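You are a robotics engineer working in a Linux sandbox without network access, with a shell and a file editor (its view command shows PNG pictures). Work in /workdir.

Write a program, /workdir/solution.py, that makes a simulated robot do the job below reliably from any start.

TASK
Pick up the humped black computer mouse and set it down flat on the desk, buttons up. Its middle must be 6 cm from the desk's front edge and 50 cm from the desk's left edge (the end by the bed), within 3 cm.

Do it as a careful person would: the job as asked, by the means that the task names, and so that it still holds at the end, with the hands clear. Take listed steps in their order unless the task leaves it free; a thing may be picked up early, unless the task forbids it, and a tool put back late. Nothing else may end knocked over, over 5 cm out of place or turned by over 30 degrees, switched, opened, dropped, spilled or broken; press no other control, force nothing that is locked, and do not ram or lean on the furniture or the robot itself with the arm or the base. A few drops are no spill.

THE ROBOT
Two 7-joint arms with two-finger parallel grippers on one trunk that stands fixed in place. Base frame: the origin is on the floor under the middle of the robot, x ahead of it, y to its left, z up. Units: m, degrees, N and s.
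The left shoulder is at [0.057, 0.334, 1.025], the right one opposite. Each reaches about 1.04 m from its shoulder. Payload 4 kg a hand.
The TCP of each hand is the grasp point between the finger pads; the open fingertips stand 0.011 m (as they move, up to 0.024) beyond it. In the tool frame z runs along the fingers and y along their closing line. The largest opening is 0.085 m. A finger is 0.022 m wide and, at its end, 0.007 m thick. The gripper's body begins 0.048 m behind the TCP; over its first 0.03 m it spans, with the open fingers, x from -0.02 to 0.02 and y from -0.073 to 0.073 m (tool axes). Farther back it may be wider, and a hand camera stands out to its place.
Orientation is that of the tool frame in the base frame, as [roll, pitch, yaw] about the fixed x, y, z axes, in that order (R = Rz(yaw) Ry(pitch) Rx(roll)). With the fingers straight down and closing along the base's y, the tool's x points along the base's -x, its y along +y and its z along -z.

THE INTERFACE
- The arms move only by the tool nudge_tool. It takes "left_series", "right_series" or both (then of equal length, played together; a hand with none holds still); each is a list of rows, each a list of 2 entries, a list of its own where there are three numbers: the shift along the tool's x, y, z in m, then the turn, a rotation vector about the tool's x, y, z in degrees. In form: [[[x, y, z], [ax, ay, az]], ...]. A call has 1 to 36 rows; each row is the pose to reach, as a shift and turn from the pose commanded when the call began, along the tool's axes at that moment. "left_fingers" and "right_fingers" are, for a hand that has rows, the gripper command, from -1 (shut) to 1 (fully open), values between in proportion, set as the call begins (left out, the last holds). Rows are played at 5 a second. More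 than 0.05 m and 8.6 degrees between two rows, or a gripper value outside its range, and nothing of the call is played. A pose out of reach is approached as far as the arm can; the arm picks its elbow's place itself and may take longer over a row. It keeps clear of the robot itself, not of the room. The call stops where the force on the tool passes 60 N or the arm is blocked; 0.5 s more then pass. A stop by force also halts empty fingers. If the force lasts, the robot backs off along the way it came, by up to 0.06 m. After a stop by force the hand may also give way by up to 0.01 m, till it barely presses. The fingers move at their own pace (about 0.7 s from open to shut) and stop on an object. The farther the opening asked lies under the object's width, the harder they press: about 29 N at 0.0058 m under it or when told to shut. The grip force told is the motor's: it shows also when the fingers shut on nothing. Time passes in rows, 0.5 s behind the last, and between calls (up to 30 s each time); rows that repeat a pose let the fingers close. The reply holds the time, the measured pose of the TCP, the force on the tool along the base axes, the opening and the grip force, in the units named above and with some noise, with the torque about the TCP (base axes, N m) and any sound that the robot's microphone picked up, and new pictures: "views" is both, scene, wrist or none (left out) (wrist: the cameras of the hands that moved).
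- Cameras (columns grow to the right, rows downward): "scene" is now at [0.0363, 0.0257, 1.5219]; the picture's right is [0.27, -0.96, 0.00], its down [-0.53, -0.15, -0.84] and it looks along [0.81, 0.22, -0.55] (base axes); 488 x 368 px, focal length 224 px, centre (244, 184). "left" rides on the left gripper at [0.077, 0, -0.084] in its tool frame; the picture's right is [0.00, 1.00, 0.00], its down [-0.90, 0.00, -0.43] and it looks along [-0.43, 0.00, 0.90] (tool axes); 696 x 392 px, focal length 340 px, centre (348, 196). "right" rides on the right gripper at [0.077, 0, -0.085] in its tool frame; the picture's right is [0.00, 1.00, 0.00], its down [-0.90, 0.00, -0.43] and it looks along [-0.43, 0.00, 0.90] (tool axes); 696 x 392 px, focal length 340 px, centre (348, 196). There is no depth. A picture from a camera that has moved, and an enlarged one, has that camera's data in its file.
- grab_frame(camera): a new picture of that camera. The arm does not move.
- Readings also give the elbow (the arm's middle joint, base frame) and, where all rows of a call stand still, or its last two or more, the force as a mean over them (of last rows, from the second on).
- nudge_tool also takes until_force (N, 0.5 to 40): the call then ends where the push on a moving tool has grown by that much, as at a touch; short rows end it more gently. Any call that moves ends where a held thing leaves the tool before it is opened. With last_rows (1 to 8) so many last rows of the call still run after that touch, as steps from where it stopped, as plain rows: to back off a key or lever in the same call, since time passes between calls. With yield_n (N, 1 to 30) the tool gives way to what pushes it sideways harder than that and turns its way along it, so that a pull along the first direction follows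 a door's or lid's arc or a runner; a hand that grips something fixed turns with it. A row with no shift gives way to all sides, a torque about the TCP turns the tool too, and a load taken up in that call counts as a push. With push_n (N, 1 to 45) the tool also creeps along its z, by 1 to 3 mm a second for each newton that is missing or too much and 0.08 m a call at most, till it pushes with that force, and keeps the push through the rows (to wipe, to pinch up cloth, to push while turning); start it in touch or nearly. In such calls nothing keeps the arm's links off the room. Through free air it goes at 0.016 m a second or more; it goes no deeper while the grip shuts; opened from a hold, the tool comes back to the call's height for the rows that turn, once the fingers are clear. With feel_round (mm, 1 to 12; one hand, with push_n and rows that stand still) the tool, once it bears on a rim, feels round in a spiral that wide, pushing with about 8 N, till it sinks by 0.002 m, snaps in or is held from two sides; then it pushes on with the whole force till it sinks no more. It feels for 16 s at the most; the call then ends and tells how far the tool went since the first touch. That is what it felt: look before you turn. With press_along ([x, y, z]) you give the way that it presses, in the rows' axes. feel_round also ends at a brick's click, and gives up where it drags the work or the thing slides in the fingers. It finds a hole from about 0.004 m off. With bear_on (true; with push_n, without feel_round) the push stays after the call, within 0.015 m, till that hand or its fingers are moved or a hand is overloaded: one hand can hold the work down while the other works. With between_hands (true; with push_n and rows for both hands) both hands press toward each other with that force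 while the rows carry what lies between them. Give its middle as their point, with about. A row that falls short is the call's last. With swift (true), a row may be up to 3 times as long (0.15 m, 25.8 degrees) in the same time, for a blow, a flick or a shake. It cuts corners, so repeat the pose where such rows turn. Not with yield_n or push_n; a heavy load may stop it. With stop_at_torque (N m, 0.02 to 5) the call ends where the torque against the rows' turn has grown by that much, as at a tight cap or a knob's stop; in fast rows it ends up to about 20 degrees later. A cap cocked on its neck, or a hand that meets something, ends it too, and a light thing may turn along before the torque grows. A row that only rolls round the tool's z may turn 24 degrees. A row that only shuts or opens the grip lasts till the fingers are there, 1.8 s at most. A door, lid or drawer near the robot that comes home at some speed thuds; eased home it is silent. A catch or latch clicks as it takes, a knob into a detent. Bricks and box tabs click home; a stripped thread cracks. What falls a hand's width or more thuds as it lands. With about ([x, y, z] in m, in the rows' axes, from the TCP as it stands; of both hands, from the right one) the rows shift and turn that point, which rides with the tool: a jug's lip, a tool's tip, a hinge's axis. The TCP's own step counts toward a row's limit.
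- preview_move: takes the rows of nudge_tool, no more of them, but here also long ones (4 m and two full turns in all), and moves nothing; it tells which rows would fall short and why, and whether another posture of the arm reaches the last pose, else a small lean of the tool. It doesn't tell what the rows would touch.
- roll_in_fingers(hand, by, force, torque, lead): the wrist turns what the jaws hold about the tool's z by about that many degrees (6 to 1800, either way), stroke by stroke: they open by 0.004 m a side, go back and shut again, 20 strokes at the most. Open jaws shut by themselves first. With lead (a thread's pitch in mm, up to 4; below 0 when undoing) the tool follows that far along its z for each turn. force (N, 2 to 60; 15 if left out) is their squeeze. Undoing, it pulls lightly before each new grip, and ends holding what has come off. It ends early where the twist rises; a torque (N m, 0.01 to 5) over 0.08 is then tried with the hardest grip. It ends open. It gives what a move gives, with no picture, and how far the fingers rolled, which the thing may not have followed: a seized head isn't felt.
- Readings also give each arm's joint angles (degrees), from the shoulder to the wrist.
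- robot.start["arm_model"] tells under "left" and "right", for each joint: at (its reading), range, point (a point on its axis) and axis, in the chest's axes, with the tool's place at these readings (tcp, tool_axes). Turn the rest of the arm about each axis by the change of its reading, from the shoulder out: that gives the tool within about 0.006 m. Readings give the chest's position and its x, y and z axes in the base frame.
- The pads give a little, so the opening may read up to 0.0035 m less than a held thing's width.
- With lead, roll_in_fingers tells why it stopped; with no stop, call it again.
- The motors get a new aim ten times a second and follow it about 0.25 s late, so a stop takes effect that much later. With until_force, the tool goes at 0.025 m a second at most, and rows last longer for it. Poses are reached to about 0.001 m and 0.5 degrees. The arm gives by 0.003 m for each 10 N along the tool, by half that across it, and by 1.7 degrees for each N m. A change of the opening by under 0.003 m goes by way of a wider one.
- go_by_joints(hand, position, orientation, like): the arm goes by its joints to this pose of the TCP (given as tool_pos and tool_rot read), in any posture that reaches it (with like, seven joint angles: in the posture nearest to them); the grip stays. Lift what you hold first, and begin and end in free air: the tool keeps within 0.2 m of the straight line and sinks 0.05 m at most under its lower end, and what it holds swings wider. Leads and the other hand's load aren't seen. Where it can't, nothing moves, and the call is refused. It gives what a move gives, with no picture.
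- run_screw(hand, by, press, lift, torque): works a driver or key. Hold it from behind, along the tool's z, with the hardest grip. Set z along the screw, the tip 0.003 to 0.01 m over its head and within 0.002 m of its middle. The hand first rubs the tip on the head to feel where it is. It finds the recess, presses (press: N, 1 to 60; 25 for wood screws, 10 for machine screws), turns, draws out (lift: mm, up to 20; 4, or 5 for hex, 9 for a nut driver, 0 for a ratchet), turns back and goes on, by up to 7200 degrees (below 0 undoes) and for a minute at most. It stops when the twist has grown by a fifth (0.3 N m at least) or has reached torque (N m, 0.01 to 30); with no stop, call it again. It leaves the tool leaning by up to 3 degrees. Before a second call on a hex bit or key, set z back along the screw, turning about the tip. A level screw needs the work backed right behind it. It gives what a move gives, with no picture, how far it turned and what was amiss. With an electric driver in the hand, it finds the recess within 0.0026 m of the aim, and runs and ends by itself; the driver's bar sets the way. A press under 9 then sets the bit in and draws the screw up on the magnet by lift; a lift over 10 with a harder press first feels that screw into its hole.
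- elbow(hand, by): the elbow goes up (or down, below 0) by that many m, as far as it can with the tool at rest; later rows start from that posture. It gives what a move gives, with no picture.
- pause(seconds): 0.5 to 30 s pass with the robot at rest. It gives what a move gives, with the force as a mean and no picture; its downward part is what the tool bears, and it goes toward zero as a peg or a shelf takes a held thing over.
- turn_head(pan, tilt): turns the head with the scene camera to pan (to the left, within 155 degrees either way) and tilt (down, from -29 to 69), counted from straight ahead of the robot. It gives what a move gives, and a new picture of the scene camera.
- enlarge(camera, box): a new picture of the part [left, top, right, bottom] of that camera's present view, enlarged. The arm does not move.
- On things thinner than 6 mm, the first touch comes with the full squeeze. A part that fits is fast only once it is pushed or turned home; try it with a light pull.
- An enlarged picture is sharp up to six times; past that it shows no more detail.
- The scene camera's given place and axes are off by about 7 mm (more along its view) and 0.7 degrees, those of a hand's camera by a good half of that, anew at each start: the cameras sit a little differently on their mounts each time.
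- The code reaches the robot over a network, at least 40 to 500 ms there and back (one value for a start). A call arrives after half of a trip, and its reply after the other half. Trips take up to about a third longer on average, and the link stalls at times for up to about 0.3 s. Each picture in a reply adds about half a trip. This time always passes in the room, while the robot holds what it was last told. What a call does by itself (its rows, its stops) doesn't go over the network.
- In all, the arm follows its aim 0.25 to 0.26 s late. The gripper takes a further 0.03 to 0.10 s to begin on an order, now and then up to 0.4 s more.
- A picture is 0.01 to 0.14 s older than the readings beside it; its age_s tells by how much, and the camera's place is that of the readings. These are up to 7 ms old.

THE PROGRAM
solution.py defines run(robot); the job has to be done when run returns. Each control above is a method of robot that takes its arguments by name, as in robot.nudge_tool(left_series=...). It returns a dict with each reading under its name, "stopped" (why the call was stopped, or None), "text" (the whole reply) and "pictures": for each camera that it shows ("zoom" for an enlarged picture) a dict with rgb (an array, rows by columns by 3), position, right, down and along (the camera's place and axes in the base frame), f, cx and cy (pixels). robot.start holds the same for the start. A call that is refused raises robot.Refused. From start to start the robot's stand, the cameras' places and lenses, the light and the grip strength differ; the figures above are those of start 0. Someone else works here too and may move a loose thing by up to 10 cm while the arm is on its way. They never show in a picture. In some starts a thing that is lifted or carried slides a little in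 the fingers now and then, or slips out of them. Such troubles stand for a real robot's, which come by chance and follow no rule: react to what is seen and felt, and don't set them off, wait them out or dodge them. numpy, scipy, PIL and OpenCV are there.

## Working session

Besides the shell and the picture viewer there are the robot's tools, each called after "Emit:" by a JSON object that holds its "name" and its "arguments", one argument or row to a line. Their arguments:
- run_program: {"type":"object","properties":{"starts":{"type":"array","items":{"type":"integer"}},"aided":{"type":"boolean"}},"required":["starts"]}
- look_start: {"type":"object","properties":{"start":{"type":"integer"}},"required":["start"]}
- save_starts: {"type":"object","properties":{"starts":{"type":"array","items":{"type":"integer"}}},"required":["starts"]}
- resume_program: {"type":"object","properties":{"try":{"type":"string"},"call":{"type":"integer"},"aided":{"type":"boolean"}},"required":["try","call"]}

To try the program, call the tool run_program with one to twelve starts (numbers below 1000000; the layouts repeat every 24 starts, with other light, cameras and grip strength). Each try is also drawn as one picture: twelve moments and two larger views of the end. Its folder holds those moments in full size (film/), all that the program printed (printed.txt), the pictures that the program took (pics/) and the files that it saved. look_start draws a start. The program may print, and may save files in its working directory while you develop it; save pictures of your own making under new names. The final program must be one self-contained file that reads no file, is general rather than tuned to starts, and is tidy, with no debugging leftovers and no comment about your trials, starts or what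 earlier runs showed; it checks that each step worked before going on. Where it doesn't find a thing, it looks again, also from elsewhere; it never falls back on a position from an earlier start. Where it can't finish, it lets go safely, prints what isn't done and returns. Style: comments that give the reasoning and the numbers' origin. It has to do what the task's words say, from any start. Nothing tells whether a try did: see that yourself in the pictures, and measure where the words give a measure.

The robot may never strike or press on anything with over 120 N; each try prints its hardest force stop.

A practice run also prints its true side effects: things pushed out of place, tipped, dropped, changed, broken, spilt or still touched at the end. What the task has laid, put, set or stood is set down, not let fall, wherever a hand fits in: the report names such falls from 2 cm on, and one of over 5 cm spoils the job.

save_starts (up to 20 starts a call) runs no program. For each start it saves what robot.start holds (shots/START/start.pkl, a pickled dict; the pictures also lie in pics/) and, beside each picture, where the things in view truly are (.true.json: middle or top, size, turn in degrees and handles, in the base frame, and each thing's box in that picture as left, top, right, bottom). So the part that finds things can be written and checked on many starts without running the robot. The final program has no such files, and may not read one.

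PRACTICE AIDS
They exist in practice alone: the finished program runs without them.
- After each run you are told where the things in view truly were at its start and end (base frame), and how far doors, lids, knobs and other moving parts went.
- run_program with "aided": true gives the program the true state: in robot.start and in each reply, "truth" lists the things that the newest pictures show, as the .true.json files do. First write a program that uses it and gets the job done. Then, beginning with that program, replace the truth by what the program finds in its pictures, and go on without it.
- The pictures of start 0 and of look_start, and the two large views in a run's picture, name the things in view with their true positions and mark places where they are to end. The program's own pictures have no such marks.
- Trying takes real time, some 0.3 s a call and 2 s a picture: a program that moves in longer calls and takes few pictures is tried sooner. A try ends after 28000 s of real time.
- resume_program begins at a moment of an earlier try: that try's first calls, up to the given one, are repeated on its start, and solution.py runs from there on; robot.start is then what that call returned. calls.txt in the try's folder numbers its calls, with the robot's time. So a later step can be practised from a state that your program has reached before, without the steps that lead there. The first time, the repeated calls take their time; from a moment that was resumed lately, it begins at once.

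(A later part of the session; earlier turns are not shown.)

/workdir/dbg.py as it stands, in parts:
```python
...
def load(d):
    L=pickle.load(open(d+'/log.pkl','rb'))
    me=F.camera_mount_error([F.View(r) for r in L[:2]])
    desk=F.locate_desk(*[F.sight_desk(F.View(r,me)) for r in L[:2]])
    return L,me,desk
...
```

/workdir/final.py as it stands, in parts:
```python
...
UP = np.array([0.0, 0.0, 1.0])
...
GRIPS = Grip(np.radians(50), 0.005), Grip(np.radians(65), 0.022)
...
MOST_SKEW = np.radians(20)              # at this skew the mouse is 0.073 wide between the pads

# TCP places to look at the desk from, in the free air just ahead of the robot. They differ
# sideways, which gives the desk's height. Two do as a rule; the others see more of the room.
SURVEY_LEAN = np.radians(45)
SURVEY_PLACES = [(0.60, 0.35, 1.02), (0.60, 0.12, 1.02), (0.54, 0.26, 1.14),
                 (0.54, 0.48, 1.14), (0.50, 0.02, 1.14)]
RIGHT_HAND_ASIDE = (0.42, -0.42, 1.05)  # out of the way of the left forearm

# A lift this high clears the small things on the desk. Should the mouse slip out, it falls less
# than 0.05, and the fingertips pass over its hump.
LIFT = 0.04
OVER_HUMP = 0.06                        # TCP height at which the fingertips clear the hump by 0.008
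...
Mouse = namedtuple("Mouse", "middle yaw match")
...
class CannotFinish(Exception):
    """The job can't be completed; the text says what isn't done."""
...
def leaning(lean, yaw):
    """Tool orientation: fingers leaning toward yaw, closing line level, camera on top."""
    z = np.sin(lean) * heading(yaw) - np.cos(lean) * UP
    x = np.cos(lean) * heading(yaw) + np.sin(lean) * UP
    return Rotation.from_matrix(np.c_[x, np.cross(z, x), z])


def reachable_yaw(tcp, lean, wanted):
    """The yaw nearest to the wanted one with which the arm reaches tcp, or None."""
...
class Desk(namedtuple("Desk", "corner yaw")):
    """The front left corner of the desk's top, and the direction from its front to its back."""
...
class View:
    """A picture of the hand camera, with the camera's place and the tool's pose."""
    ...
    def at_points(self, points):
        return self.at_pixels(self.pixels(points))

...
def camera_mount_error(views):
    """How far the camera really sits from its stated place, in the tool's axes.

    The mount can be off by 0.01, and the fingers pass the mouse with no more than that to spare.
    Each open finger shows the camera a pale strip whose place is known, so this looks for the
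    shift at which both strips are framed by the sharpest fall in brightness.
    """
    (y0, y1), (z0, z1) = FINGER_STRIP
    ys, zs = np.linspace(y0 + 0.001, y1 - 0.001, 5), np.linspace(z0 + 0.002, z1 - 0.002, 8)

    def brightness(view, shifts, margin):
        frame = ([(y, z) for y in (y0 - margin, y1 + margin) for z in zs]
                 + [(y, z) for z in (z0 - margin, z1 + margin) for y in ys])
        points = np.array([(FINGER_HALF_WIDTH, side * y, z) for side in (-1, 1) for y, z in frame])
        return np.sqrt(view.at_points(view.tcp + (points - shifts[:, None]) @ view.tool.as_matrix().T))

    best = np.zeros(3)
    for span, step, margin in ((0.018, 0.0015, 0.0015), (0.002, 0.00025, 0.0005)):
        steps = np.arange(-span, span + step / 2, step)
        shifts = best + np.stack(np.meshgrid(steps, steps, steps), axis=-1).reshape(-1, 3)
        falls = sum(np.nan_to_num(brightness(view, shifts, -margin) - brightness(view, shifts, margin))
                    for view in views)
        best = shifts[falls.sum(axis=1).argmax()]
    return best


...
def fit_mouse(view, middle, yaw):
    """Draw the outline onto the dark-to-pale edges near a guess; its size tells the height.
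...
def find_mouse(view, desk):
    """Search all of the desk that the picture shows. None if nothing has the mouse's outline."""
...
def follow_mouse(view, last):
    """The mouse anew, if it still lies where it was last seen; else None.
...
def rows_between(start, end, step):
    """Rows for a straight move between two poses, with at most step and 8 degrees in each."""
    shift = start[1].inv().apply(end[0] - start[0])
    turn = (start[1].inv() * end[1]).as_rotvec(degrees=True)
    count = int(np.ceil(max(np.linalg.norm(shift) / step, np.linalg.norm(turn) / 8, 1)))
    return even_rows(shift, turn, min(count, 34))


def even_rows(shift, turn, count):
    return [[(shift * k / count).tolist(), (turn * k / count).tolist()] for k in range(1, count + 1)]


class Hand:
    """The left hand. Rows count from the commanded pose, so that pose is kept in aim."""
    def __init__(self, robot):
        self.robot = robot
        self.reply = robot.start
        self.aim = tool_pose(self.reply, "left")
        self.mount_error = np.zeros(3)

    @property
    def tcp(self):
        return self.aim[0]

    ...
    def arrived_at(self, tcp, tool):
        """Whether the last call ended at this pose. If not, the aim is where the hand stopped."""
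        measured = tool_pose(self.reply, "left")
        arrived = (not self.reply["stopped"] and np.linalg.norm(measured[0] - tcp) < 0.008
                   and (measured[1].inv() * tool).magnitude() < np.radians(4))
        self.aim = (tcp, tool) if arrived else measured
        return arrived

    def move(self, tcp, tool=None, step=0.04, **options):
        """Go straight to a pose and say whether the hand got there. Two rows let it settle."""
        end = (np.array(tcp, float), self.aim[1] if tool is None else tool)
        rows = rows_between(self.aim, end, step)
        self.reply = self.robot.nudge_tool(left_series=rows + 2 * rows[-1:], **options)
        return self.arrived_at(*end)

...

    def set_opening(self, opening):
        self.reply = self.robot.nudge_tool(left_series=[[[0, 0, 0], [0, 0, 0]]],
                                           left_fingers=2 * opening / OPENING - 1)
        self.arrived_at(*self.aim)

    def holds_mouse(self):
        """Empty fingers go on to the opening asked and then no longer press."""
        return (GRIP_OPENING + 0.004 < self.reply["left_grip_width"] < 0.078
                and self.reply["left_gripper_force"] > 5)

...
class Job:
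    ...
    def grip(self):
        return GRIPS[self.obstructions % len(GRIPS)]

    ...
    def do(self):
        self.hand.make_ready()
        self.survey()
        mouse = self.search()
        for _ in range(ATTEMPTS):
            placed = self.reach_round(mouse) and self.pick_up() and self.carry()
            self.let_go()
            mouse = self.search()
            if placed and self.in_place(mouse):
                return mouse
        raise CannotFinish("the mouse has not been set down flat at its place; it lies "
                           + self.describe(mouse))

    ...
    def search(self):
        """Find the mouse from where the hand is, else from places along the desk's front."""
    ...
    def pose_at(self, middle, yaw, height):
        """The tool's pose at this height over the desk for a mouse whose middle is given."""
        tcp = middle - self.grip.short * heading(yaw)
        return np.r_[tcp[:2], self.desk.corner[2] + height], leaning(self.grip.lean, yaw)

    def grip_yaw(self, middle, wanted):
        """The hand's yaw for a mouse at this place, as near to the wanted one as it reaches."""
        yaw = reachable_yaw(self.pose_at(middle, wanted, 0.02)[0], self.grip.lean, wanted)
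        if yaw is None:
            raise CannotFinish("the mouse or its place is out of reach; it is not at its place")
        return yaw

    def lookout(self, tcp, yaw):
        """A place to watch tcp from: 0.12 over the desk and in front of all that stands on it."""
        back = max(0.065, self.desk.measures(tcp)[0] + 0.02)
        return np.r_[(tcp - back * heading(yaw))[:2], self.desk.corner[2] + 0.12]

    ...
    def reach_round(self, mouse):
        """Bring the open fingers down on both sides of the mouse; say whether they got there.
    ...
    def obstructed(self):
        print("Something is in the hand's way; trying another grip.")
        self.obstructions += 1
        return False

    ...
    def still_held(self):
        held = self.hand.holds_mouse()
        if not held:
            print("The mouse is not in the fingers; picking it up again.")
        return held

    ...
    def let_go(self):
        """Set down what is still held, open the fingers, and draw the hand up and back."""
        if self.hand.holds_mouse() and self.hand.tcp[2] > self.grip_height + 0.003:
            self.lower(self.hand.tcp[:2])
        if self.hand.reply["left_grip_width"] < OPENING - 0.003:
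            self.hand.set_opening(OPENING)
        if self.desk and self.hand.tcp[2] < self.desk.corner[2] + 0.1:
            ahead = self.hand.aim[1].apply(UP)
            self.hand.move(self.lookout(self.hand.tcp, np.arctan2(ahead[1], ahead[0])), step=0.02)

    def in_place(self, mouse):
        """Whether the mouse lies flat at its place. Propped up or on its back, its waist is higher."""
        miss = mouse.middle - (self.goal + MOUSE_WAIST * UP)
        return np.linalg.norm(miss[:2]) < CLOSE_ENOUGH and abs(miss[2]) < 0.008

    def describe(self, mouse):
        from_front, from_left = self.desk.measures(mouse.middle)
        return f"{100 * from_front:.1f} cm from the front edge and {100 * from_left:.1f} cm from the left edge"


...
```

```bash
cd /workdir && python3 - <<'E'
import glob,re,numpy as np
for f in sorted(glob.glob('runs/0*/trace.txt')):
    if '013_start2' in f or '007' in f: continue
    J=np.array([eval(m) for m in re.findall(r'J(\[.*?\])',open(f).read())])
    print(f[5:-10],J.min(0).round().astype(int).tolist(),J.max(0).round().astype(int).tolist(), 'end',J[-1].round().astype(int).tolist())
E
```

```text
008_start14 [49, 18, 50, 44, -109, 13, -25] [86, 89, 84, 120, -42, 92, 77] end [70, 76, 76, 64, -61, 34, -14]
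008_start4 [36, 13, 16, 58, -69, -16, -22] [84, 85, 83, 120, -31, 90, 69] end [76, 73, 73, 73, -56, 30, -16]
009_start15 [48, 29, 40, 45, -109, 8, -25] [87, 88, 92, 120, -51, 94, 80] end [70, 75, 73, 66, -58, 32, -14]
009_start16 [53, 22, 59, 45, -107, 19, -23] [86, 90, 90, 120, -41, 93, 78] end [70, 78, 79, 64, -66, 36, -12]
009_start17 [49, 17, 49, 42, -106, 11, -28] [86, 89, 83, 120, -39, 92, 75] end [69, 77, 77, 63, -60, 36, -16]
009_start18 [14, 11, 22, 42, -53, -4, -33] [80, 85, 69, 119, -13, 82, 55] end [67, 71, 64, 63, -41, 29, -25]
009_start19 [56, 32, 69, 44, -108, 26, -24] [86, 92, 95, 120, -48, 92, 81] end [71, 80, 85, 64, -70, 40, -12]
009_start20 [36, 13, 21, 46, -70, -8, -24] [84, 87, 78, 120, -33, 77, 70] end [70, 74, 72, 66, -57, 32, -14]
009_start21 [54, 26, 63, 45, -107, 22, -23] [86, 90, 92, 120, -41, 93, 79] end [71, 78, 81, 65, -67, 37, -12]
009_start22 [48, 17, 47, 45, -110, 11, -25] [86, 88, 83, 120, -36, 92, 76] end [71, 76, 76, 65, -60, 34, -14]
009_start23 [35, 13, 28, 44, -70, -4, -27] [84, 88, 83, 120, -30, 90, 71] end [70, 74, 72, 65, -55, 32, -17]
009_start24 [53, 32, 68, 56, -119, 30, -8] [86, 88, 94, 120, -46, 93, 81] end [70, 75, 78, 74, -74, 32, 2]
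010_start0 [5, 11, -9, 54, -72, -45, -14] [84, 84, 76, 127, -11, 83, 72] end [68, 69, 65, 73, -57, 24, -6]
010_start1 [-34, 14, -36, 82, -170, -77, -5] [85, 65, 81, 129, -21, 91, 155] end [10, 42, -18, 107, -54, -31, 44]
010_start2 [-40, 15, -45, 41, -166, -78, 9] [85, 78, 82, 122, -38, 93, 151] end [32, 62, -28, 62, -92, -49, 85]
010_start3 [-42, 13, -46, 70, -164, -78, 3] [84, 70, 78, 120, -29, 76, 150] end [16, 52, -21, 85, -88, -48, 64]
011_start1 [-38, 15, -40, 56, -169, -78, -3] [85, 72, 82, 128, -21, 90, 153] end [35, 57, -22, 72, -93, -48, 76]
011_start3 [-41, 13, -45, 65, -165, -78, 3] [84, 76, 78, 120, -29, 76, 150] end [29, 61, -24, 81, -60, -55, 50]
011_start5 [31, 21, 63, 44, -158, 25, -23] [86, 96, 103, 126, -45, 104, 104] end [70, 78, 79, 64, -66, 36, -11]
011_start6 [-44, 17, -57, 32, -154, -81, 11] [86, 85, 85, 120, -31, 92, 140] end [25, 59, -30, 70, -86, -47, 81]
012_start0 [22, 11, 17, 60, -82, -40, -5] [83, 86, 73, 126, -24, 81, 62] end [69, 68, 54, 83, -71, -4, 11]
012_start2 [-41, 16, -45, 39, -166, -79, 3] [85, 79, 82, 121, -23, 93, 151] end [31, 63, -28, 60, -93, -50, 87]
012_start3 [29, 13, 9, 55, -93, -43, -11] [85, 84, 81, 126, -29, 85, 72] end [68, 71, 69, 73, -63, 27, -3]
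012_start7 [-7, 14, -5, 56, -76, -81, -175] [85, 72, 93, 128, 157, 92, 74] end [60, 57, 29, 73, 35, 23, -80]
013_start0 [26, -104, 35, 74, -61, 12, -99] [176, 32, 145, 119, 169, 91, 62] end [174, -94, 90, 97, 158, 88, -88]
013_start1 [28, 2, 19, 59, -75, -14, -30] [107, 79, 136, 122, -21, 90, 74] end [73, 66, 59, 74, -34, 22, -28]
```

```bash
cd /workdir && sed -n 18,21p runs/013_start2/calls.txt; cat final.py > solution.py; cat >> solution.py <<'E'

def run(robot):
    h=Hand(robot) if 'left_tool_pos' in robot.start else None
    rows=rows_between(h.aim,(np.array([0.83,-0.1,0.85]),leaning(np.radians(50),0)),0.05)
    r=robot.preview_move(left_series=rows); print({k:v for k,v in r.items() if k not in('truth',)})
    print(h.move((0.56,0.2,1.02),leaning(SURVEY_LEAN,0)),h.reply['left_joint angles'])
    for like in ([70,30,70,115,-60,25,40],):
        try:
            r=robot.go_by_joints(hand='left',position=[0.56,0.2,1.02],orientation=[180,-45,0],like=like)
            print(r['text'][:300],r['left_joint angles'])
        except robot.Refused as e: print('refused',e)
E
```

```text
18 31.0 s grab_frame
19 34.1 s nudge_tool
20 34.3 s grab_frame
21 34.5 s grab_frame
```

Emit:
{"name": "resume_program", "arguments": {
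  "try": "013_start2",
  "call": 19,
  "aided": true
}}

```text
start 2: the program ran to its end; ended at 45 s after 3 calls; force stops 0; side effects: none; picture: runs/014_start2/film.png
truly, at the start (base frame, m): mouse middle [0.825, 0.08, 0.778], turned -90.0 degrees; desk top [0.9, -0.2, 0.76], turned -90.0 degrees; mouse button middle [0.799, 0.068, 0.79], slid to -0.0 (shut 0.0, open 0.002)
truly, at the end (base frame, m): mouse middle [0.825, 0.08, 0.778], turned -90.0 degrees; desk top [0.9, -0.2, 0.76], turned -90.0 degrees; mouse button middle [0.799, 0.068, 0.79], slid to -0.0 (shut 0.0, open 0.002)
truly, parts that move: mouse button slides from 0 (shut) to 2 (open) mm: -0 at the start, -0 to -0 on the way, -0 at the end; model truck front left wheel turns from 0 (shut) to 360 (open) degrees: -0 at the start, -0 to -0 on the way, -0 at the end; model truck front right wheel turns from 0 (shut) to 360 (open) degrees: -0 at the start, -0 to -0 on the way, -0 at the end
{'stopped': None, 'text': 'left hand would fall short: row 3, 4, 5, 6 (row 3: joint 1 at its end (1 is at the shoulder); short by 0.019 m and 0.0 degrees; another posture of the arm reaches the last pose)', 'left hand would fall short': 'row 3, 4, 5, 6 (row 3: joint 1 at its end (1 is at the shoulder); short by 0.019 m and 0.0 degrees; another posture of the arm reaches the last pose)', 'pictures': {}}
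True [144.4, -48.7, 79.5, 122.3, 95.9, 77.3, -96.5]
t: 44.5
left_tool_pos: [0.5602, 0.2004, 1.0205]
left_tool_rot: [-180.0, -44.9, -0.2]
left_force: [-0.7, 0.5, 0.1]
left_ft_torque: [0.04, -0.02, 0.0]
left_grip_width: 0.0851
left_gripper_force: 0.1
left_joint angles: [86.3, 22.1, 80.9, 122.0, -53.0, 14.1, 32.4]
left_elbow: [0.0815, 0.1675, 1.4116]
ri [86.3, 22.1, 80.9, 122.0, -53.0, 14.1, 32.4]
```

```bash
cd /workdir && python3 - <<'E'
s=open('final.py').read()
def rep(a,b):
    global s
    assert s.count(a)==1,a
    s=s.replace(a,b)
a=s.index('# TCP places to look at the desk from'); b=s.index('RIGHT_HAND_ASIDE =')
s=s[:a]+'''# TCP places to look at the desk from, in the free air just ahead of the robot. They differ
# sideways, which gives the desk's height; two do as a rule. Any nearer or higher, the upper arm
# would pass through the vertical, after which the shoulder's first joint runs out of travel.
SURVEY_LEAN = np.radians(45)
SURVEY_PLACES = [(0.60, 0.35, 1.02), (0.60, 0.12, 1.02), (0.62, 0.50, 1.02),
                 (0.62, 0.24, 1.06), (0.62, 0.05, 1.06)]
# A place with over 0.2 of free air all round, and joint angles there that are far from their ends.
REST_PLACE, REST_POSTURE = (0.56, 0.20, 1.02), (70, 30, 70, 115, -60, 25, 40)
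'''+s[b:]
rep('''        self.mount_error = np.zeros(3)

''','''        self.mount_error = np.zeros(3)
        self.fell_short = False         # a move missed its end though nothing was in the way

''')
rep('''        self.aim = (tcp, tool) if arrived else measured
''','''        self.aim = (tcp, tool) if arrived else measured
        self.fell_short |= not (arrived or self.reply["stopped"])
''')
rep('''    def set_opening(self, opening):
''','''    def unwind(self):
        """Take the arm back to a posture in which all its joints have travel left."""
        tool = leaning(SURVEY_LEAN, 0)
        if self.move(REST_PLACE, tool):
            self.reply = self.robot.go_by_joints(
                hand="left", position=list(REST_PLACE), like=list(REST_POSTURE),
                orientation=tool.as_euler("xyz", degrees=True).tolist())
            self.fell_short = not self.arrived_at(*self.aim)

    def set_opening(self, opening):
''')
rep('''            self.let_go()
            mouse = self.search()
            if placed and self.in_place(mouse):
''','''            self.let_go()
            if self.hand.fell_short:
                self.hand.unwind()
            mouse = self.search()
            if placed and self.in_place(mouse) and self.hand_is_clear():
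''')
rep('''        if self.desk and self.hand.tcp[2] < self.desk.corner[2] + 0.1:
''','''        if self.desk and not self.hand_is_clear():
''')
rep('''    def in_place(self, mouse):
''','''    def hand_is_clear(self):
        return self.hand.tcp[2] > self.desk.corner[2] + 0.1

    def in_place(self, mouse):
''')
rep('''        print("Something is in the hand's way; trying another grip.")''','''        print("The hand did not get to the mouse; trying another grip.")''')
open('final.py','w').write(s)
E
cat final.py devwrap.py > solution.py; cat >> solution.py <<'E'

_sd=sight_desk; _n=[0,0]
def sight_desk(v):
    r=_sd(v)
    if v.tcp[2]<1.04: return None
    return r
_find0=_find
def _find(v,d):
    _n[0]+=1; m=_find0(v,d)
    print(_n[0], m and m.middle.round(3), m and round(m.match,2))
    if _n[0]<=4: return None
    if _n[0]==5 and m: return m._replace(middle=m.middle+[0.02,0.08,0])
    return m
def prepare(spy):
    if abs(spy.start['left_tool_pos'][0]-0.5133)<0.003:
        SURVEY_PLACES[2:]=[(0.54,0.26,1.14),(0.54,0.48,1.14)]
E
python3 -c "import solution"
```

```text
(no output)
```

Emit:
{"name": "run_program", "arguments": {
  "starts": [0,1,2],
  "aided": true
}}

```text
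start 0: the program ran to its end; ended at 73 s after 38 calls; force stops 0; side effects: none; picture: runs/015_start0/film.png
truly, at the start (base frame, m): mouse middle [0.825, 0.13, 0.778], turned -90.0 degrees; desk top [0.9, -0.15, 0.76], turned -90.0 degrees; mouse button middle [0.799, 0.118, 0.79], slid to -0.0 (shut 0.0, open 0.002); connector pin middle [0.843, -0.264, 0.763], turned 10.0 degrees; 27 mm gear middle [0.85, -0.229, 0.764], turned 132.0 degrees; connector pin middle [0.853, -0.167, 0.763], turned 10.0 degrees; connector pin middle [0.862, -0.272, 0.763], turned 10.0 degrees
truly, at the end (base frame, m): mouse middle [0.843, -0.051, 0.778], turned -91.0 degrees; desk top [0.9, -0.15, 0.76], turned -90.0 degrees; mouse button middle [0.816, -0.062, 0.79], slid to -0.0 (shut 0.0, open 0.002); model truck front left wheel middle [0.909, -0.134, 0.81], turned to -0.0 degrees (shut 0.0, open 360.0); connector pin middle [0.853, -0.167, 0.763], turned 10.0 degrees; connector pin middle [0.883, -0.189, 0.763], turned 107.0 degrees; memory stick middle [0.9, 0.073, 0.765], turned -12.0 degrees; 27 mm gear middle [0.85, -0.229, 0.764], turned 132.0 degrees; connector pin middle [0.976, -0.096, 0.763], turned 125.0 degrees; connector pin middle [0.843, -0.264, 0.763], turned 10.0 degrees; 22 mm gear middle [0.876, -0.252, 0.764], turned 123.0 degrees; 32 mm gear middle [0.923, -0.221, 0.764], turned 121.0 degrees; connector pin middle [0.862, -0.272, 0.763], turned 10.0 degrees; 20 mm holed beam middle [0.916, -0.254, 0.764], turned 164.0 degrees; 30 mm holed beam middle [0.872, -0.297, 0.764], turned -69.0 degrees; model truck front right wheel middle [1.048, -0.077, 0.81], turned to -0.0 degrees (shut 0.0, open 360.0)
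truly, parts that move: mouse button slides from 0 (shut) to 2 (open) mm: -0 at the start, -0 to -0 on the way, -0 at the end; model truck front left wheel turns from 0 (shut) to 360 (open) degrees: -0 at the start, -0 to -0 on the way, -0 at the end; model truck front right wheel turns from 0 (shut) to 360 (open) degrees: -0 at the start, -0 to -0 on the way, -0 at the end; computer power button slides from 0 (shut) to 3 (open) mm: -0 at the start, -0 to -0 on the way, -0 at the end
1 [0.828 0.128 0.772] 1.0
2 [0.826 0.128 0.773] 1.0
3 [0.828 0.129 0.772] 0.82
4 [0.827 0.128 0.772] 0.97
5 [0.828 0.128 0.771] 0.89
The mouse is not where it was last seen; looking for it again.
6 [0.827 0.13  0.77 ] 0.79
7 [ 0.843 -0.052  0.773] 0.98
Done: the mouse lies flat, 6.0 cm from the front edge and 50.0 cm from the left edge.

start 1: the program ran to its end; ended at 78 s after 38 calls; force stops 0; side effects: none; picture: runs/015_start1/film.png
truly, at the start (base frame, m): mouse middle [0.775, 0.08, 0.778], turned -90.0 degrees; desk top [0.85, -0.2, 0.76], turned -90.0 degrees; mouse button middle [0.749, 0.068, 0.79], slid to -0.0 (shut 0.0, open 0.002); 27 mm gear middle [0.8, -0.279, 0.764], turned 132.0 degrees; connector pin middle [0.803, -0.217, 0.763], turned 10.0 degrees; connector pin middle [0.793, -0.314, 0.763], turned 10.0 degrees; connector pin middle [0.812, -0.322, 0.763], turned 10.0 degrees; model truck front left wheel middle [0.859, -0.184, 0.81], turned to -0.0 degrees (shut 0.0, open 360.0); 22 mm gear middle [0.826, -0.302, 0.764], turned 123.0 degrees
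truly, at the end (base frame, m): mouse middle [0.788, -0.102, 0.778], turned -90.0 degrees; desk top [0.85, -0.2, 0.76], turned -90.0 degrees; mouse button middle [0.762, -0.114, 0.79], slid to -0.0 (shut 0.0, open 0.002); model truck front left wheel middle [0.859, -0.184, 0.81], turned to -0.0 degrees (shut 0.0, open 360.0); connector pin middle [0.803, -0.217, 0.763], turned 10.0 degrees; connector pin middle [0.833, -0.239, 0.763], turned 107.0 degrees; memory stick middle [0.85, 0.023, 0.765], turned -12.0 degrees; 27 mm gear middle [0.8, -0.279, 0.764], turned 132.0 degrees; connector pin middle [0.926, -0.146, 0.763], turned 125.0 degrees; connector pin middle [0.793, -0.314, 0.763], turned 10.0 degrees; 22 mm gear middle [0.826, -0.302, 0.764], turned 123.0 degrees; 32 mm gear middle [0.873, -0.271, 0.764], turned 121.0 degrees; connector pin middle [0.812, -0.322, 0.763], turned 10.0 degrees; 20 mm holed beam middle [0.866, -0.304, 0.764], turned 164.0 degrees; 30 mm holed beam middle [0.822, -0.347, 0.764], turned -69.0 degrees; 17 mm gear middle [0.852, -0.333, 0.764], turned 10.0 degrees
truly, parts that move: mouse button slides from 0 (shut) to 2 (open) mm: -0 at the start, -0 to -0 on the way, -0 at the end; model truck front left wheel turns from 0 (shut) to 360 (open) degrees: -0 at the start, -0 to -0 on the way, -0 at the end; model truck front right wheel turns from 0 (shut) to 360 (open) degrees: -0 at the start, -0 to -0 on the way, -0 at the end; computer power button slides from 0 (shut) to 3 (open) mm: -0 at the start, -0 to -0 on the way, -0 at the end
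1 [0.775 0.078 0.766] 0.96
2 [0.775 0.078 0.768] 1.0
3 [0.778 0.08  0.767] 0.79
4 [0.774 0.077 0.767] 1.0
5 [0.776 0.078 0.766] 0.92
The mouse is not where it was last seen; looking for it again.
6 [0.775 0.079 0.768] 0.78
7 [ 0.788 -0.103  0.77 ] 0.98
Done: the mouse lies flat, 5.9 cm from the front edge and 50.1 cm from the left edge.

start 2: the program ran to its end; ended at 79 s after 38 calls; force stops 0; side effects: none; picture: runs/015_start2/film.png
truly, at the start (base frame, m): mouse middle [0.825, 0.08, 0.778], turned -90.0 degrees; desk top [0.9, -0.2, 0.76], turned -90.0 degrees; mouse button middle [0.799, 0.068, 0.79], slid to -0.0 (shut 0.0, open 0.002)
truly, at the end (base frame, m): mouse middle [0.838, -0.102, 0.778], turned -92.0 degrees; desk top [0.9, -0.2, 0.76], turned -90.0 degrees; mouse button middle [0.812, -0.113, 0.79], slid to -0.0 (shut 0.0, open 0.002); model truck front left wheel middle [0.909, -0.184, 0.81], turned to -0.0 degrees (shut 0.0, open 360.0); connector pin middle [0.853, -0.217, 0.763], turned 10.0 degrees; connector pin middle [0.883, -0.239, 0.763], turned 107.0 degrees; memory stick middle [0.9, 0.023, 0.765], turned -12.0 degrees; 27 mm gear middle [0.85, -0.279, 0.764], turned 132.0 degrees; connector pin middle [0.976, -0.146, 0.763], turned 125.0 degrees; connector pin middle [0.843, -0.314, 0.763], turned 10.0 degrees; 22 mm gear middle [0.876, -0.302, 0.764], turned 123.0 degrees; 32 mm gear middle [0.923, -0.271, 0.764], turned 121.0 degrees; connector pin middle [0.862, -0.322, 0.763], turned 10.0 degrees; 20 mm holed beam middle [0.916, -0.304, 0.764], turned 164.0 degrees; 30 mm holed beam middle [0.872, -0.347, 0.764], turned -69.0 degrees; 17 mm gear middle [0.903, -0.332, 0.764], turned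 10.0 degrees
truly, parts that move: mouse button slides from 0 (shut) to 2 (open) mm: -0 at the start, -0 to -0 on the way, -0 at the end; model truck front left wheel turns from 0 (shut) to 360 (open) degrees: -0 at the start, -0 to -0 on the way, -0 at the end; model truck front right wheel turns from 0 (shut) to 360 (open) degrees: -0 at the start, -0 to -0 on the way, -0 at the end; computer power button slides from 0 (shut) to 3 (open) mm: -0 at the start, -0 to -0 on the way, -0 at the end
1 None None
2 [0.826 0.077 0.771] 1.0
3 [0.827 0.078 0.771] 1.0
4 [0.826 0.077 0.77 ] 0.99
5 [0.828 0.078 0.769] 0.94
The mouse is not where it was last seen; looking for it again.
6 [0.829 0.076 0.769] 0.98
7 [ 0.838 -0.104  0.771] 0.94
Done: the mouse lies flat, 5.8 cm from the front edge and 50.0 cm from the left edge.
```

```bash
cd /workdir && grep -c go_by runs/015_start*/trace.txt; grep -v "grab\|seen" runs/015_start2/trace.txt | sed -n 6,15p | sed 's/F\[.*g0.[0-9]//' | cut -c1-260
python3 - <<'E'
# degenerate pictures must not crash the vision
import pickle,numpy as np,final as F,copy,warnings
warnings.simplefilter('error')
L=pickle.load(open('runs/015_start0/log.pkl','rb')); rng=np.random.default_rng(0)
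desk=F.Desk(np.array([0.78,0.45,0.76]),0.0)
for name,mk in dict(black=lambda s:np.zeros(s,np.uint8),white=lambda s:np.full(s,255,np.uint8),noise=lambda s:rng.integers(0,255,s,dtype=np.uint8),half=lambda s:np.concatenate([np.full((100,)+s[1:],250,np.uint8),np.zeros((s[0]-100,)+s[1:],np.uint8)])).items():
    for r in (L[0],L[-3]):
        r=copy.deepcopy(r); r['pictures']['left']['rgb']=mk(r['pictures']['left']['rgb'].shape); v=F.View(r)
        print(name,F.camera_mount_error([v,v]).round(3),F.sight_desk(v),F.find_mouse(v,desk),F.follow_mouse(v,F.Mouse(np.array([.825,.13,.768]),0,1)),F.fit_mouse(v,np.array([.825,-.6,.768]),0))
E
```

```text
runs/015_start0/trace.txt:0
runs/015_start1/trace.txt:0
runs/015_start2/trace.txt:1
nudge {} t26.1 [0.6635, 0.0496, 0.9625] [180.0, -45.0, -0.4]  J[175.4, -52.5, 110.2, 97.1, 101.0, 67.6, -96.8]  [([0.825, 0.08, 0.778], -90.0, 0)]
nudge {} t28.4 [0.6637, 0.0327, 0.9618] [179.9, -44.9, -0.4]  J[175.4, -66.0, 93.0, 95.1, 111.4, 85.4, -92.3]  [([0.825, 0.08, 0.778], -90.0, 0)]
nudge {} t31.9 [0.6616, 0.246, 0.9613] [-180.0, -45.0, -0.5]  J[142.6, -66.0, 84.8, 113.4, 110.7, 76.4, -83.2]  [([0.825, 0.08, 0.778], -90.0, 0)]
nudge {} t35.3 [0.6602, 0.0316, 1.0651] [-180.0, -45.0, -0.5]  J[175.5, -55.5, 90.2, 86.2, 100.1, 85.7, -82.8]  [([0.825, 0.08, 0.778], -90.0, 0)]
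nudge {} t38.9 [0.766, 0.1582, 0.879] [-179.7, -49.9, -0.4]  J[160.4, -73.6, 102.8, 96.7, 126.8, 68.2, -90.2]  [([0.825, 0.08, 0.778], -90.0, 0)]
nudge {} t41.5 [0.5613, 0.1992, 1.0175] [179.7, -45.2, -0.1]  J[144.4, -51.0, 78.2, 122.4, 97.1, 79.2, -96.1]  [([0.825, 0.08, 0.778], -90.0, 0)]
go_by {'hand': 'left', 'position': [0.56, 0.2, 1.02], 'like': [70, 30, 70, 115, -60, 25, 40], 'orientation': [180.0, -45.0, 0.0]} t50.0 [0.5598, 0.1996, 1.0206] [179.7, -44.9, 0.4]  J[86.7, 22.4, 81.4, 122.0, -53.6, 14.4, 32.4]  [([0.825, 0.08, 0.778], -90.0, 
nudge {} t53.6 [0.7582, 0.0774, 0.8812] [-179.9, -50.0, -0.8]  J[47.5, 50.7, 32.8, 90.5, -70.0, -1.3, 35.7]  [([0.825, 0.08, 0.778], -90.0, 0)]
nudge {'until_force': 6} t58.5 [0.821, 0.0784, 0.8204] [-179.9, -50.1, -0.8]  J[41.7, 61.8, 31.7, 77.8, -69.7, 0.9, 33.4]  [([0.825, 0.08, 0.778], -90.0, 0)]
nudge {'until_force': 4} t63.1 [0.8211, 0.0783, 0.7754] [180.0, -50.0, -0.3]  J[35.4, 64.3, 19.0, 76.6, -67.2, -8.7, 36.6] stopped in row 18 (left hand): the force on the tool changed by as muc [([0.825, 0.08, 0.778], -90.0, 0)]
black [-0.02 -0.02 -0.02] None None None None
black [-0.02 -0.02 -0.02] None None None None
white [-0.02 -0.02 -0.02] None None None None
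white [-0.02 -0.02 -0.02] None None None None
noise [-0.011  0.006 -0.012] None None None None
noise [-0.006  0.007  0.008] None None Mouse(middle=array([0.83618016, 0.12903597, 0.7678559 ]), yaw=np.float64(0.015755370316019812), match=np.float64(0.4444444444444444)) None
half [-0.02 -0.02 -0.02] None None None None
half [-0.02 -0.02 -0.02] None None None NoneException ignored in: <_io.FileIO name='runs/015_start0/log.pkl' mode='rb' closefd=True>
Traceback (most recent call last):
  File "<stdin>", line 4, in <module>
ResourceWarning: unclosed file <_io.BufferedReader name='runs/015_start0/log.pkl'>
```

```bash
cd /workdir && awk 'length>100{print FILENAME": "FNR": "length}' final.py; python3 -m pyflakes final.py 2>&1 | head; sed -n 1,66p final.py; echo ...; sed -n '/^class Hand/,$p' final.py
```

```text
final.py: 170: 103
final.py: 176: 103
final.py: 374: 101
final.py: 553: 102
final.py: 633: 103
final.py: 639: 111
python3.13: No module named pyflakes
"""Pick up the black mouse and set it down at its place on the desk.

The left hand does the job, since the desk's left end is on its side. Its camera measures the
desk's front and left edges and finds the mouse. The fingers take the mouse by its flanks, where
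there is no button, carry it low over the desk and lower it until it bears. A last picture checks
the result. Lengths are in m and angles in radians, unless a name or a comment says otherwise.
"""
from collections import namedtuple
from itertools import combinations

import cv2
import numpy as np
from scipy import ndimage
from scipy.optimize import least_squares
from scipy.spatial.transform import Rotation

UP = np.array([0.0, 0.0, 1.0])

# The task's measures. It allows 0.03; most of that is kept for the errors of measuring.
FROM_FRONT, FROM_LEFT = 0.06, 0.50
CLOSE_ENOUGH = 0.012

# The mouse is 0.114 x 0.066 x 0.036. Its dark outline is that of an ellipsoid with these half
# axes and its middle this high over the desk; the glossy rim mirrors the desk, so it looks smaller.
MOUSE_WIDTH = 0.066
MOUSE_HALF_AXES = np.array([0.0555, 0.0318, 0.0216])
MOUSE_WAIST = 0.0082
GOOD_MATCH = 0.6                        # share of the outline; other black things fit about half
SHADED_RIM = 0.007                      # the desk's rounded left edge faces away from the lamp

# The robot, from its description and arm model.
OPENING = 0.085
FINGER_HALF_WIDTH = 0.011
FINGERTIP = 0.011                       # beyond the TCP, when open
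FINGER_STRIP = (0.044, 0.0496), (-0.026, 0.010)   # an open finger's side, less the pad: tool y, z
SHOULDER = np.array([0.057, 0.334, 1.025])
WRIST_TO_TCP = 0.31
WRIST_REACH = 0.715                     # upper arm and forearm make 0.735; the elbow stays bent

# Straight down the hand doesn't reach the desk, so it leans forward, camera on top. At 50 degrees
# the palm clears the mouse's buttons. A leaning pad's lowest corner is some 0.005 ahead of the TCP,
# so the TCP stays that much short of the mouse's middle. The second grip is for tight places: it
# keeps the camera 0.045 and the fingers 0.017 further from the monitor and what lies behind.
Grip = namedtuple("Grip", "lean short")
GRIPS = Grip(np.radians(50), 0.005), Grip(np.radians(65), 0.022)
MOST_YAW = np.radians(50)               # turned further, the wrist would be over the desk's things
MOST_SKEW = np.radians(20)              # at this skew the mouse is 0.073 wide between the pads

# TCP places to look at the desk from, in the free air just ahead of the robot. They differ
# sideways, which gives the desk's height; two do as a rule. Any nearer or higher, the upper arm
# would pass through the vertical, after which the shoulder's first joint runs out of travel.
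SURVEY_LEAN = np.radians(45)
SURVEY_PLACES = [(0.60, 0.35, 1.02), (0.60, 0.12, 1.02), (0.62, 0.50, 1.02),
                 (0.62, 0.24, 1.06), (0.62, 0.05, 1.06)]
# A place with over 0.2 of free air all round, and joint angles there that are far from their ends.
REST_PLACE, REST_POSTURE = (0.56, 0.20, 1.02), (70, 30, 70, 115, -60, 25, 40)
RIGHT_HAND_ASIDE = (0.42, -0.42, 1.05)  # out of the way of the left forearm

# A lift this high clears the small things on the desk. Should the mouse slip out, it falls less
# than 0.05, and the fingertips pass over its hump.
LIFT = 0.04
OVER_HUMP = 0.06                        # TCP height at which the fingertips clear the hump by 0.008
# The full squeeze comes 0.0058 under a thing's width. Asking for no less than this keeps the
# fingers from closing over the hump and flicking the mouse away if it slips.
GRIP_OPENING = MOUSE_WIDTH - 0.012
ATTEMPTS = 8
...
class Hand:
    """The left hand. Rows count from the commanded pose, so that pose is kept in aim."""

    def __init__(self, robot):
        self.robot = robot
        self.reply = robot.start
        self.aim = tool_pose(self.reply, "left")
        self.mount_error = np.zeros(3)
        self.fell_short = False         # a move missed its end though nothing was in the way

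    @property
    def tcp(self):
        return self.aim[0]

    def make_ready(self):
        """Open the fingers and roll the camera to the far side, while the right hand makes room."""
        tcp, tool = self.aim
        roll = (tool.inv() * leaning(0, 0)).as_euler("xyz", degrees=True)[2]
        last_joint = self.reply["left_joint angles"][6]
        roll = min(roll - 360, roll, roll + 360, key=lambda angle: abs(last_joint + angle))
        right_tcp, right_tool = tool_pose(self.reply, "right")
        aside = right_tool.inv().apply(RIGHT_HAND_ASIDE - right_tcp)
        count = int(np.ceil(max(abs(roll) / 20, np.linalg.norm(aside) / 0.045, 1)))
        self.reply = self.robot.nudge_tool(left_series=even_rows(np.zeros(3), roll * UP, count),
                                           right_series=even_rows(aside, np.zeros(3), count),
                                           left_fingers=1)
        if not self.arrived_at(tcp, tool * Rotation.from_rotvec(roll * UP, degrees=True)):
            raise CannotFinish("the arms could not be made ready; the mouse has not been moved")

    def arrived_at(self, tcp, tool):
        """Whether the last call ended at this pose. If not, the aim is where the hand stopped."""
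        measured = tool_pose(self.reply, "left")
        arrived = (not self.reply["stopped"] and np.linalg.norm(measured[0] - tcp) < 0.008
                   and (measured[1].inv() * tool).magnitude() < np.radians(4))
        self.aim = (tcp, tool) if arrived else measured
        self.fell_short |= not (arrived or self.reply["stopped"])
        return arrived

    def move(self, tcp, tool=None, step=0.04, **options):
        """Go straight to a pose and say whether the hand got there. Two rows let it settle."""
        end = (np.array(tcp, float), self.aim[1] if tool is None else tool)
        rows = rows_between(self.aim, end, step)
        self.reply = self.robot.nudge_tool(left_series=rows + 2 * rows[-1:], **options)
        return self.arrived_at(*end)

    def feel_toward(self, tcp, force):
        """Creep toward a place at 0.015 a second, until something pushes back with this force."""
        self.move(tcp, step=0.003, until_force=force)

    def unwind(self):
        """Take the arm back to a posture in which all its joints have travel left."""
        tool = leaning(SURVEY_LEAN, 0)
        if self.move(REST_PLACE, tool):
            self.reply = self.robot.go_by_joints(
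                hand="left", position=list(REST_PLACE), like=list(REST_POSTURE),
                orientation=tool.as_euler("xyz", degrees=True).tolist())
            self.fell_short = not self.arrived_at(*self.aim)

    def set_opening(self, opening):
        self.reply = self.robot.nudge_tool(left_series=[[[0, 0, 0], [0, 0, 0]]],
                                           left_fingers=2 * opening / OPENING - 1)
        self.arrived_at(*self.aim)

    def holds_mouse(self):
        """Empty fingers go on to the opening asked and then no longer press."""
        return (GRIP_OPENING + 0.004 < self.reply["left_grip_width"] < 0.078
                and self.reply["left_gripper_force"] > 5)

    def picture(self):
        """A new picture of the hand's camera, with the readings of where the hand rests."""
        return {**self.reply, "pictures": self.robot.grab_frame(camera="left")["pictures"]}

    def look(self):
        return View(self.picture(), self.mount_error)


# ---------------------------------------------------------------- the job

class Job:
    def __init__(self, robot):
        self.hand = Hand(robot)
        self.desk = None
        self.obstructions = 0           # how often the hand met something on its way in
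        self.grip_height = None         # of the TCP, with the held mouse standing on the desk

    @property
    def grip(self):
        return GRIPS[self.obstructions % len(GRIPS)]

    @property
    def goal(self):
        return self.desk.point(FROM_FRONT, FROM_LEFT)

    def do(self):
        self.hand.make_ready()
        self.survey()
        mouse = self.search()
        for _ in range(ATTEMPTS):
            placed = self.reach_round(mouse) and self.pick_up() and self.carry()
            self.let_go()
            if self.hand.fell_short:
                self.hand.unwind()
            mouse = self.search()
            if placed and self.in_place(mouse) and self.hand_is_clear():
                return mouse
        raise CannotFinish("the mouse has not been set down flat at its place; it lies "
                           + self.describe(mouse))

    def survey(self):
        """Look at the desk's corner from new places until two of the pictures agree on it."""
        replies = []
        for place in SURVEY_PLACES:
            self.hand.move(place, leaning(SURVEY_LEAN, 0))
            replies.append(self.hand.picture())
            if len(replies) < 2:
                continue
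            self.hand.mount_error = camera_mount_error([View(reply) for reply in replies])
            sightings = [sight_desk(View(reply, self.hand.mount_error)) for reply in replies]
            for pair in combinations(filter(None, sightings), 2):
                self.desk = locate_desk(*pair)
                if self.desk:
                    return
        raise CannotFinish("the desk's edges were not found; the mouse has not been moved")

    def search(self):
        """Find the mouse from where the hand is, else from places along the desk's front."""
        mouse = find_mouse(self.hand.look(), self.desk)
        for from_left, height in ((0.35, 0.20), (0.55, 0.20), (0.15, 0.20), (0.40, 0.32)):
            if mouse:
                break
            self.hand.move(self.desk.point(-0.12, from_left) + height * UP,
                           leaning(SURVEY_LEAN, self.desk.yaw))
            mouse = find_mouse(self.hand.look(), self.desk)
        if not mouse:
            raise CannotFinish("the mouse is not to be seen on the desk, so it is not at its place")
        return mouse

    def pose_at(self, middle, yaw, height):
        """The tool's pose at this height over the desk for a mouse whose middle is given."""
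        tcp = middle - self.grip.short * heading(yaw)
        return np.r_[tcp[:2], self.desk.corner[2] + height], leaning(self.grip.lean, yaw)

    def grip_yaw(self, middle, wanted):
        """The hand's yaw for a mouse at this place, as near to the wanted one as it reaches."""
        yaw = reachable_yaw(self.pose_at(middle, wanted, 0.02)[0], self.grip.lean, wanted)
        if yaw is None:
            raise CannotFinish("the mouse or its place is out of reach; it is not at its place")
        return yaw

    def lookout(self, tcp, yaw):
        """A place to watch tcp from: 0.12 over the desk and in front of all that stands on it."""
        back = max(0.065, self.desk.measures(tcp)[0] + 0.02)
        return np.r_[(tcp - back * heading(yaw))[:2], self.desk.corner[2] + 0.12]

    def yaw_to_take(self, mouse):
        yaw = self.grip_yaw(mouse.middle, mouse.yaw)
        if abs(yaw - mouse.yaw) > MOST_SKEW:
            raise CannotFinish("the mouse is turned so that the hand can't take it; it lies "
                               + self.describe(mouse))
        return yaw

    def reach_round(self, mouse):
        """Bring the open fingers down on both sides of the mouse; say whether they got there.

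        The aim comes from the lookout, the nearest place that shows the whole outline. Someone may
        move the mouse meanwhile, so a new picture at each stage makes sure that it is still there.
        """
        yaw = self.yaw_to_take(mouse)
        tcp, tool = self.pose_at(mouse.middle, yaw, OVER_HUMP)
        if not self.hand.move(self.lookout(tcp, yaw), tool):
            return self.obstructed()
        mouse = self.look_again(mouse)
        if not mouse:
            return False

        yaw = self.yaw_to_take(mouse)
        if not self.hand.move(*self.pose_at(mouse.middle, yaw, OVER_HUMP), step=0.005, until_force=6):
            return self.obstructed()
        if not self.look_again(mouse):
            return False

        # The mouse is widest low down, so the fingertips feel their way to the desk itself. The
        # pictures give its height to about 0.004; a touch well above that is on something else.
        lean = self.grip.lean
        tips = FINGERTIP * np.cos(lean) + FINGER_HALF_WIDTH * np.sin(lean)      # under the TCP
        self.hand.feel_toward(self.pose_at(mouse.middle, yaw, tips - 0.008)[0], force=4)
        level = self.hand.tcp[2] - tips
        if level > self.desk.corner[2] + 0.007:
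            return self.obstructed()
        self.desk = self.desk._replace(corner=np.r_[self.desk.corner[:2], level])

        # Closing on the mouse lengthens the fingers by 0.007; they then clear the desk by 0.002.
        if not self.hand.move(self.hand.tcp + (0.007 * np.cos(lean) + 0.002) * UP):
            return self.obstructed()
        return bool(self.look_again(mouse))

    def look_again(self, mouse):
        seen = follow_mouse(self.hand.look(), mouse)
        if not seen:
            print("The mouse is not where it was last seen; looking for it again.")
        return seen

    def obstructed(self):
        print("The hand did not get to the mouse; trying another grip.")
        self.obstructions += 1
        return False

    def pick_up(self):
        self.grip_height = self.hand.tcp[2]
        self.hand.set_opening(GRIP_OPENING)
        if self.hand.holds_mouse():
            self.hand.move(self.hand.tcp + LIFT * UP, step=0.01)
        return self.still_held()

    def carry(self):
        """Carry the mouse to its place, square to the desk if the arm reaches so, and lower it."""
        yaw = self.grip_yaw(self.goal, self.desk.yaw)
        height = self.grip_height - self.desk.corner[2] + LIFT
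        arrived = self.hand.move(*self.pose_at(self.goal, yaw, height), step=0.02)
        if not (self.still_held() and arrived):
            return False
        # The mouse may have slid in the fingers, so aim by where it is seen to be.
        seen = fit_mouse(self.hand.look(), self.goal + (LIFT + MOUSE_WAIST) * UP, yaw)
        correction = (self.goal - seen.middle)[:2] if seen else np.zeros(2)
        self.lower(self.hand.tcp[:2] + correction)
        return self.still_held()

    def still_held(self):
        held = self.hand.holds_mouse()
        if not held:
            print("The mouse is not in the fingers; picking it up again.")
        return held

    def lower(self, spot):
        """Lower the mouse over spot until the desk bears it."""
        below = np.r_[spot, self.grip_height - 0.006]
        self.hand.feel_toward(below, force=3)
        # A mouse that has swung between the pads meets the desk early, with one end. A firmer
        # push swings it level, so that it doesn't fall when the fingers open.
        if self.hand.holds_mouse() and self.hand.tcp[2] > self.grip_height + 0.003:
            self.hand.feel_toward(below, force=8)

    def let_go(self):
        """Set down what is still held, open the fingers, and draw the hand up and back."""
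        if self.hand.holds_mouse() and self.hand.tcp[2] > self.grip_height + 0.003:
            self.lower(self.hand.tcp[:2])
        if self.hand.reply["left_grip_width"] < OPENING - 0.003:
            self.hand.set_opening(OPENING)
        if self.desk and not self.hand_is_clear():
            ahead = self.hand.aim[1].apply(UP)
            self.hand.move(self.lookout(self.hand.tcp, np.arctan2(ahead[1], ahead[0])), step=0.02)

    def hand_is_clear(self):
        return self.hand.tcp[2] > self.desk.corner[2] + 0.1

    def in_place(self, mouse):
        """Whether the mouse lies flat at its place. Propped up or on its back, its waist is higher."""
        miss = mouse.middle - (self.goal + MOUSE_WAIST * UP)
        return np.linalg.norm(miss[:2]) < CLOSE_ENOUGH and abs(miss[2]) < 0.008

    def describe(self, mouse):
        from_front, from_left = self.desk.measures(mouse.middle)
        return f"{100 * from_front:.1f} cm from the front edge and {100 * from_left:.1f} cm from the left edge"


def run(robot):
    job = Job(robot)
    try:
        print(f"Done: the mouse lies flat, {job.describe(job.do())}.")
    except (CannotFinish, robot.Refused) as trouble:
        print(f"Not done: {trouble}.")
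        job.let_go()
```

```bash
cd /workdir && python3 - <<'E'
s=open('final.py').read()
def rep(a,b):
    global s
    assert s.count(a)==1,a
    s=s.replace(a,b)
rep('''MOST_SKEW = np.radians(20)              # at this skew the mouse is 0.073 wide between the pads
''','''MOST_SKEW = np.radians(25)              # at this skew the mouse takes 0.078 of the opening
''')
rep('''# keeps the camera 0.045 and the fingers 0.017 further from the monitor and what lies behind.
''','''# keeps the camera 0.045 and the fingers 0.017 further from what stands behind, and reaches further.
''')
rep('''        self.obstructions = 0           # how often the hand met something on its way in
''','''        self.grip, self.other_grip = GRIPS
''')
rep('''    @property
    def grip(self):
        return GRIPS[self.obstructions % len(GRIPS)]

''','')
a=s.index('    def grip_yaw(self, middle, wanted):'); b=s.index('    def lookout(self')
s=s[:a]+'''    def yaw_at(self, middle, wanted):
        """The hand's yaw for a mouse at this place, as near to the wanted one as it reaches."""
        return reachable_yaw(self.pose_at(middle, wanted, 0.02)[0], self.grip.lean, wanted)

    def yaw_to_take(self, mouse):
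        """The yaw to take the mouse with, in a grip that reaches both the mouse and its place."""
        for _ in GRIPS:
            yaw = self.yaw_at(mouse.middle, mouse.yaw)
            if (yaw is not None and abs(yaw - mouse.yaw) <= MOST_SKEW
                    and self.yaw_at(self.goal, self.desk.yaw) is not None):
                return yaw
            self.change_grip()
        raise CannotFinish("the hand can't take the mouse or can't reach its place; it lies "
                           + self.describe(mouse))

    def change_grip(self):
        self.grip, self.other_grip = self.other_grip, self.grip

'''+s[b:]
a=s.index('    def yaw_to_take(self, mouse):\n        yaw = self.grip_yaw'); b=s.index('    def reach_round(self')
s=s[:a]+s[b:]
rep('        self.obstructions += 1\n','        self.change_grip()\n')
rep('yaw = self.grip_yaw(self.goal, self.desk.yaw)','yaw = self.yaw_at(self.goal, self.desk.yaw)')
rep('''        if not self.hand.move(*self.pose_at(mouse.middle, yaw, OVER_HUMP), step=0.005, until_force=6):
''','''        tcp, tool = self.pose_at(mouse.middle, yaw, OVER_HUMP)
        if not self.hand.move(tcp, tool, step=0.005, until_force=6):
''')
rep('''        """Whether the mouse lies flat at its place. Propped up or on its back, its waist is higher."""
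''','''        """Whether the mouse lies flat at its place.

        Its waist is seen to within 0.006; propped on something or on its back, it lies higher.
        """
''')
rep('''        return f"{100 * from_front:.1f} cm from the front edge and {100 * from_left:.1f} cm from the left edge"
''','''        return (f"{100 * from_front:.1f} cm from the front edge and "
                f"{100 * from_left:.1f} cm from the left edge")
''')
rep('''        return np.sqrt(view.at_points(view.tcp + (points - shifts[:, None]) @ view.tool.as_matrix().T))
''','''        shifted = (points - shifts[:, None]) @ view.tool.as_matrix().T
        return np.sqrt(view.at_points(view.tcp + shifted))
''')
rep('''        falls = sum(np.nan_to_num(brightness(view, shifts, -margin) - brightness(view, shifts, margin))
                    for view in views)
''','''        falls = sum(np.nan_to_num(brightness(view, shifts, -margin)
                                  - brightness(view, shifts, margin)) for view in views)
''')
rep('''    return [[(shift * k / count).tolist(), (turn * k / count).tolist()] for k in range(1, count + 1)]
''','''    return [[(shift * k / count).tolist(), (turn * k / count).tolist()]
            for k in range(1, count + 1)]
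''')
rep('''        if self.hand.holds_mouse():
            self.hand.move(self.hand.tcp + LIFT * UP, step=0.01)
        return self.still_held()
''','''        lifted = self.hand.holds_mouse() and self.hand.move(self.hand.tcp + LIFT * UP, step=0.01)
        return self.still_held() and lifted
''')
rep('''    """Rows for a straight move between two poses, with at most step and 8 degrees in each."""
''','''    """Rows for a straight move between two poses, with about step and at most 8 degrees in each."""
''')
rep('''    return even_rows(shift, turn, min(count, 34))
''','''    return even_rows(shift, turn, min(count, 34))       # a call takes 36, and two are for settling
''')
open('final.py','w').write(s)
E
awk 'length>100{print FILENAME": "FNR": "length}' final.py; grep -n "grip_yaw\|obstructions" final.py; cp final.py solution.py; python3 -c "import solution"
```

```text
(no output)
```

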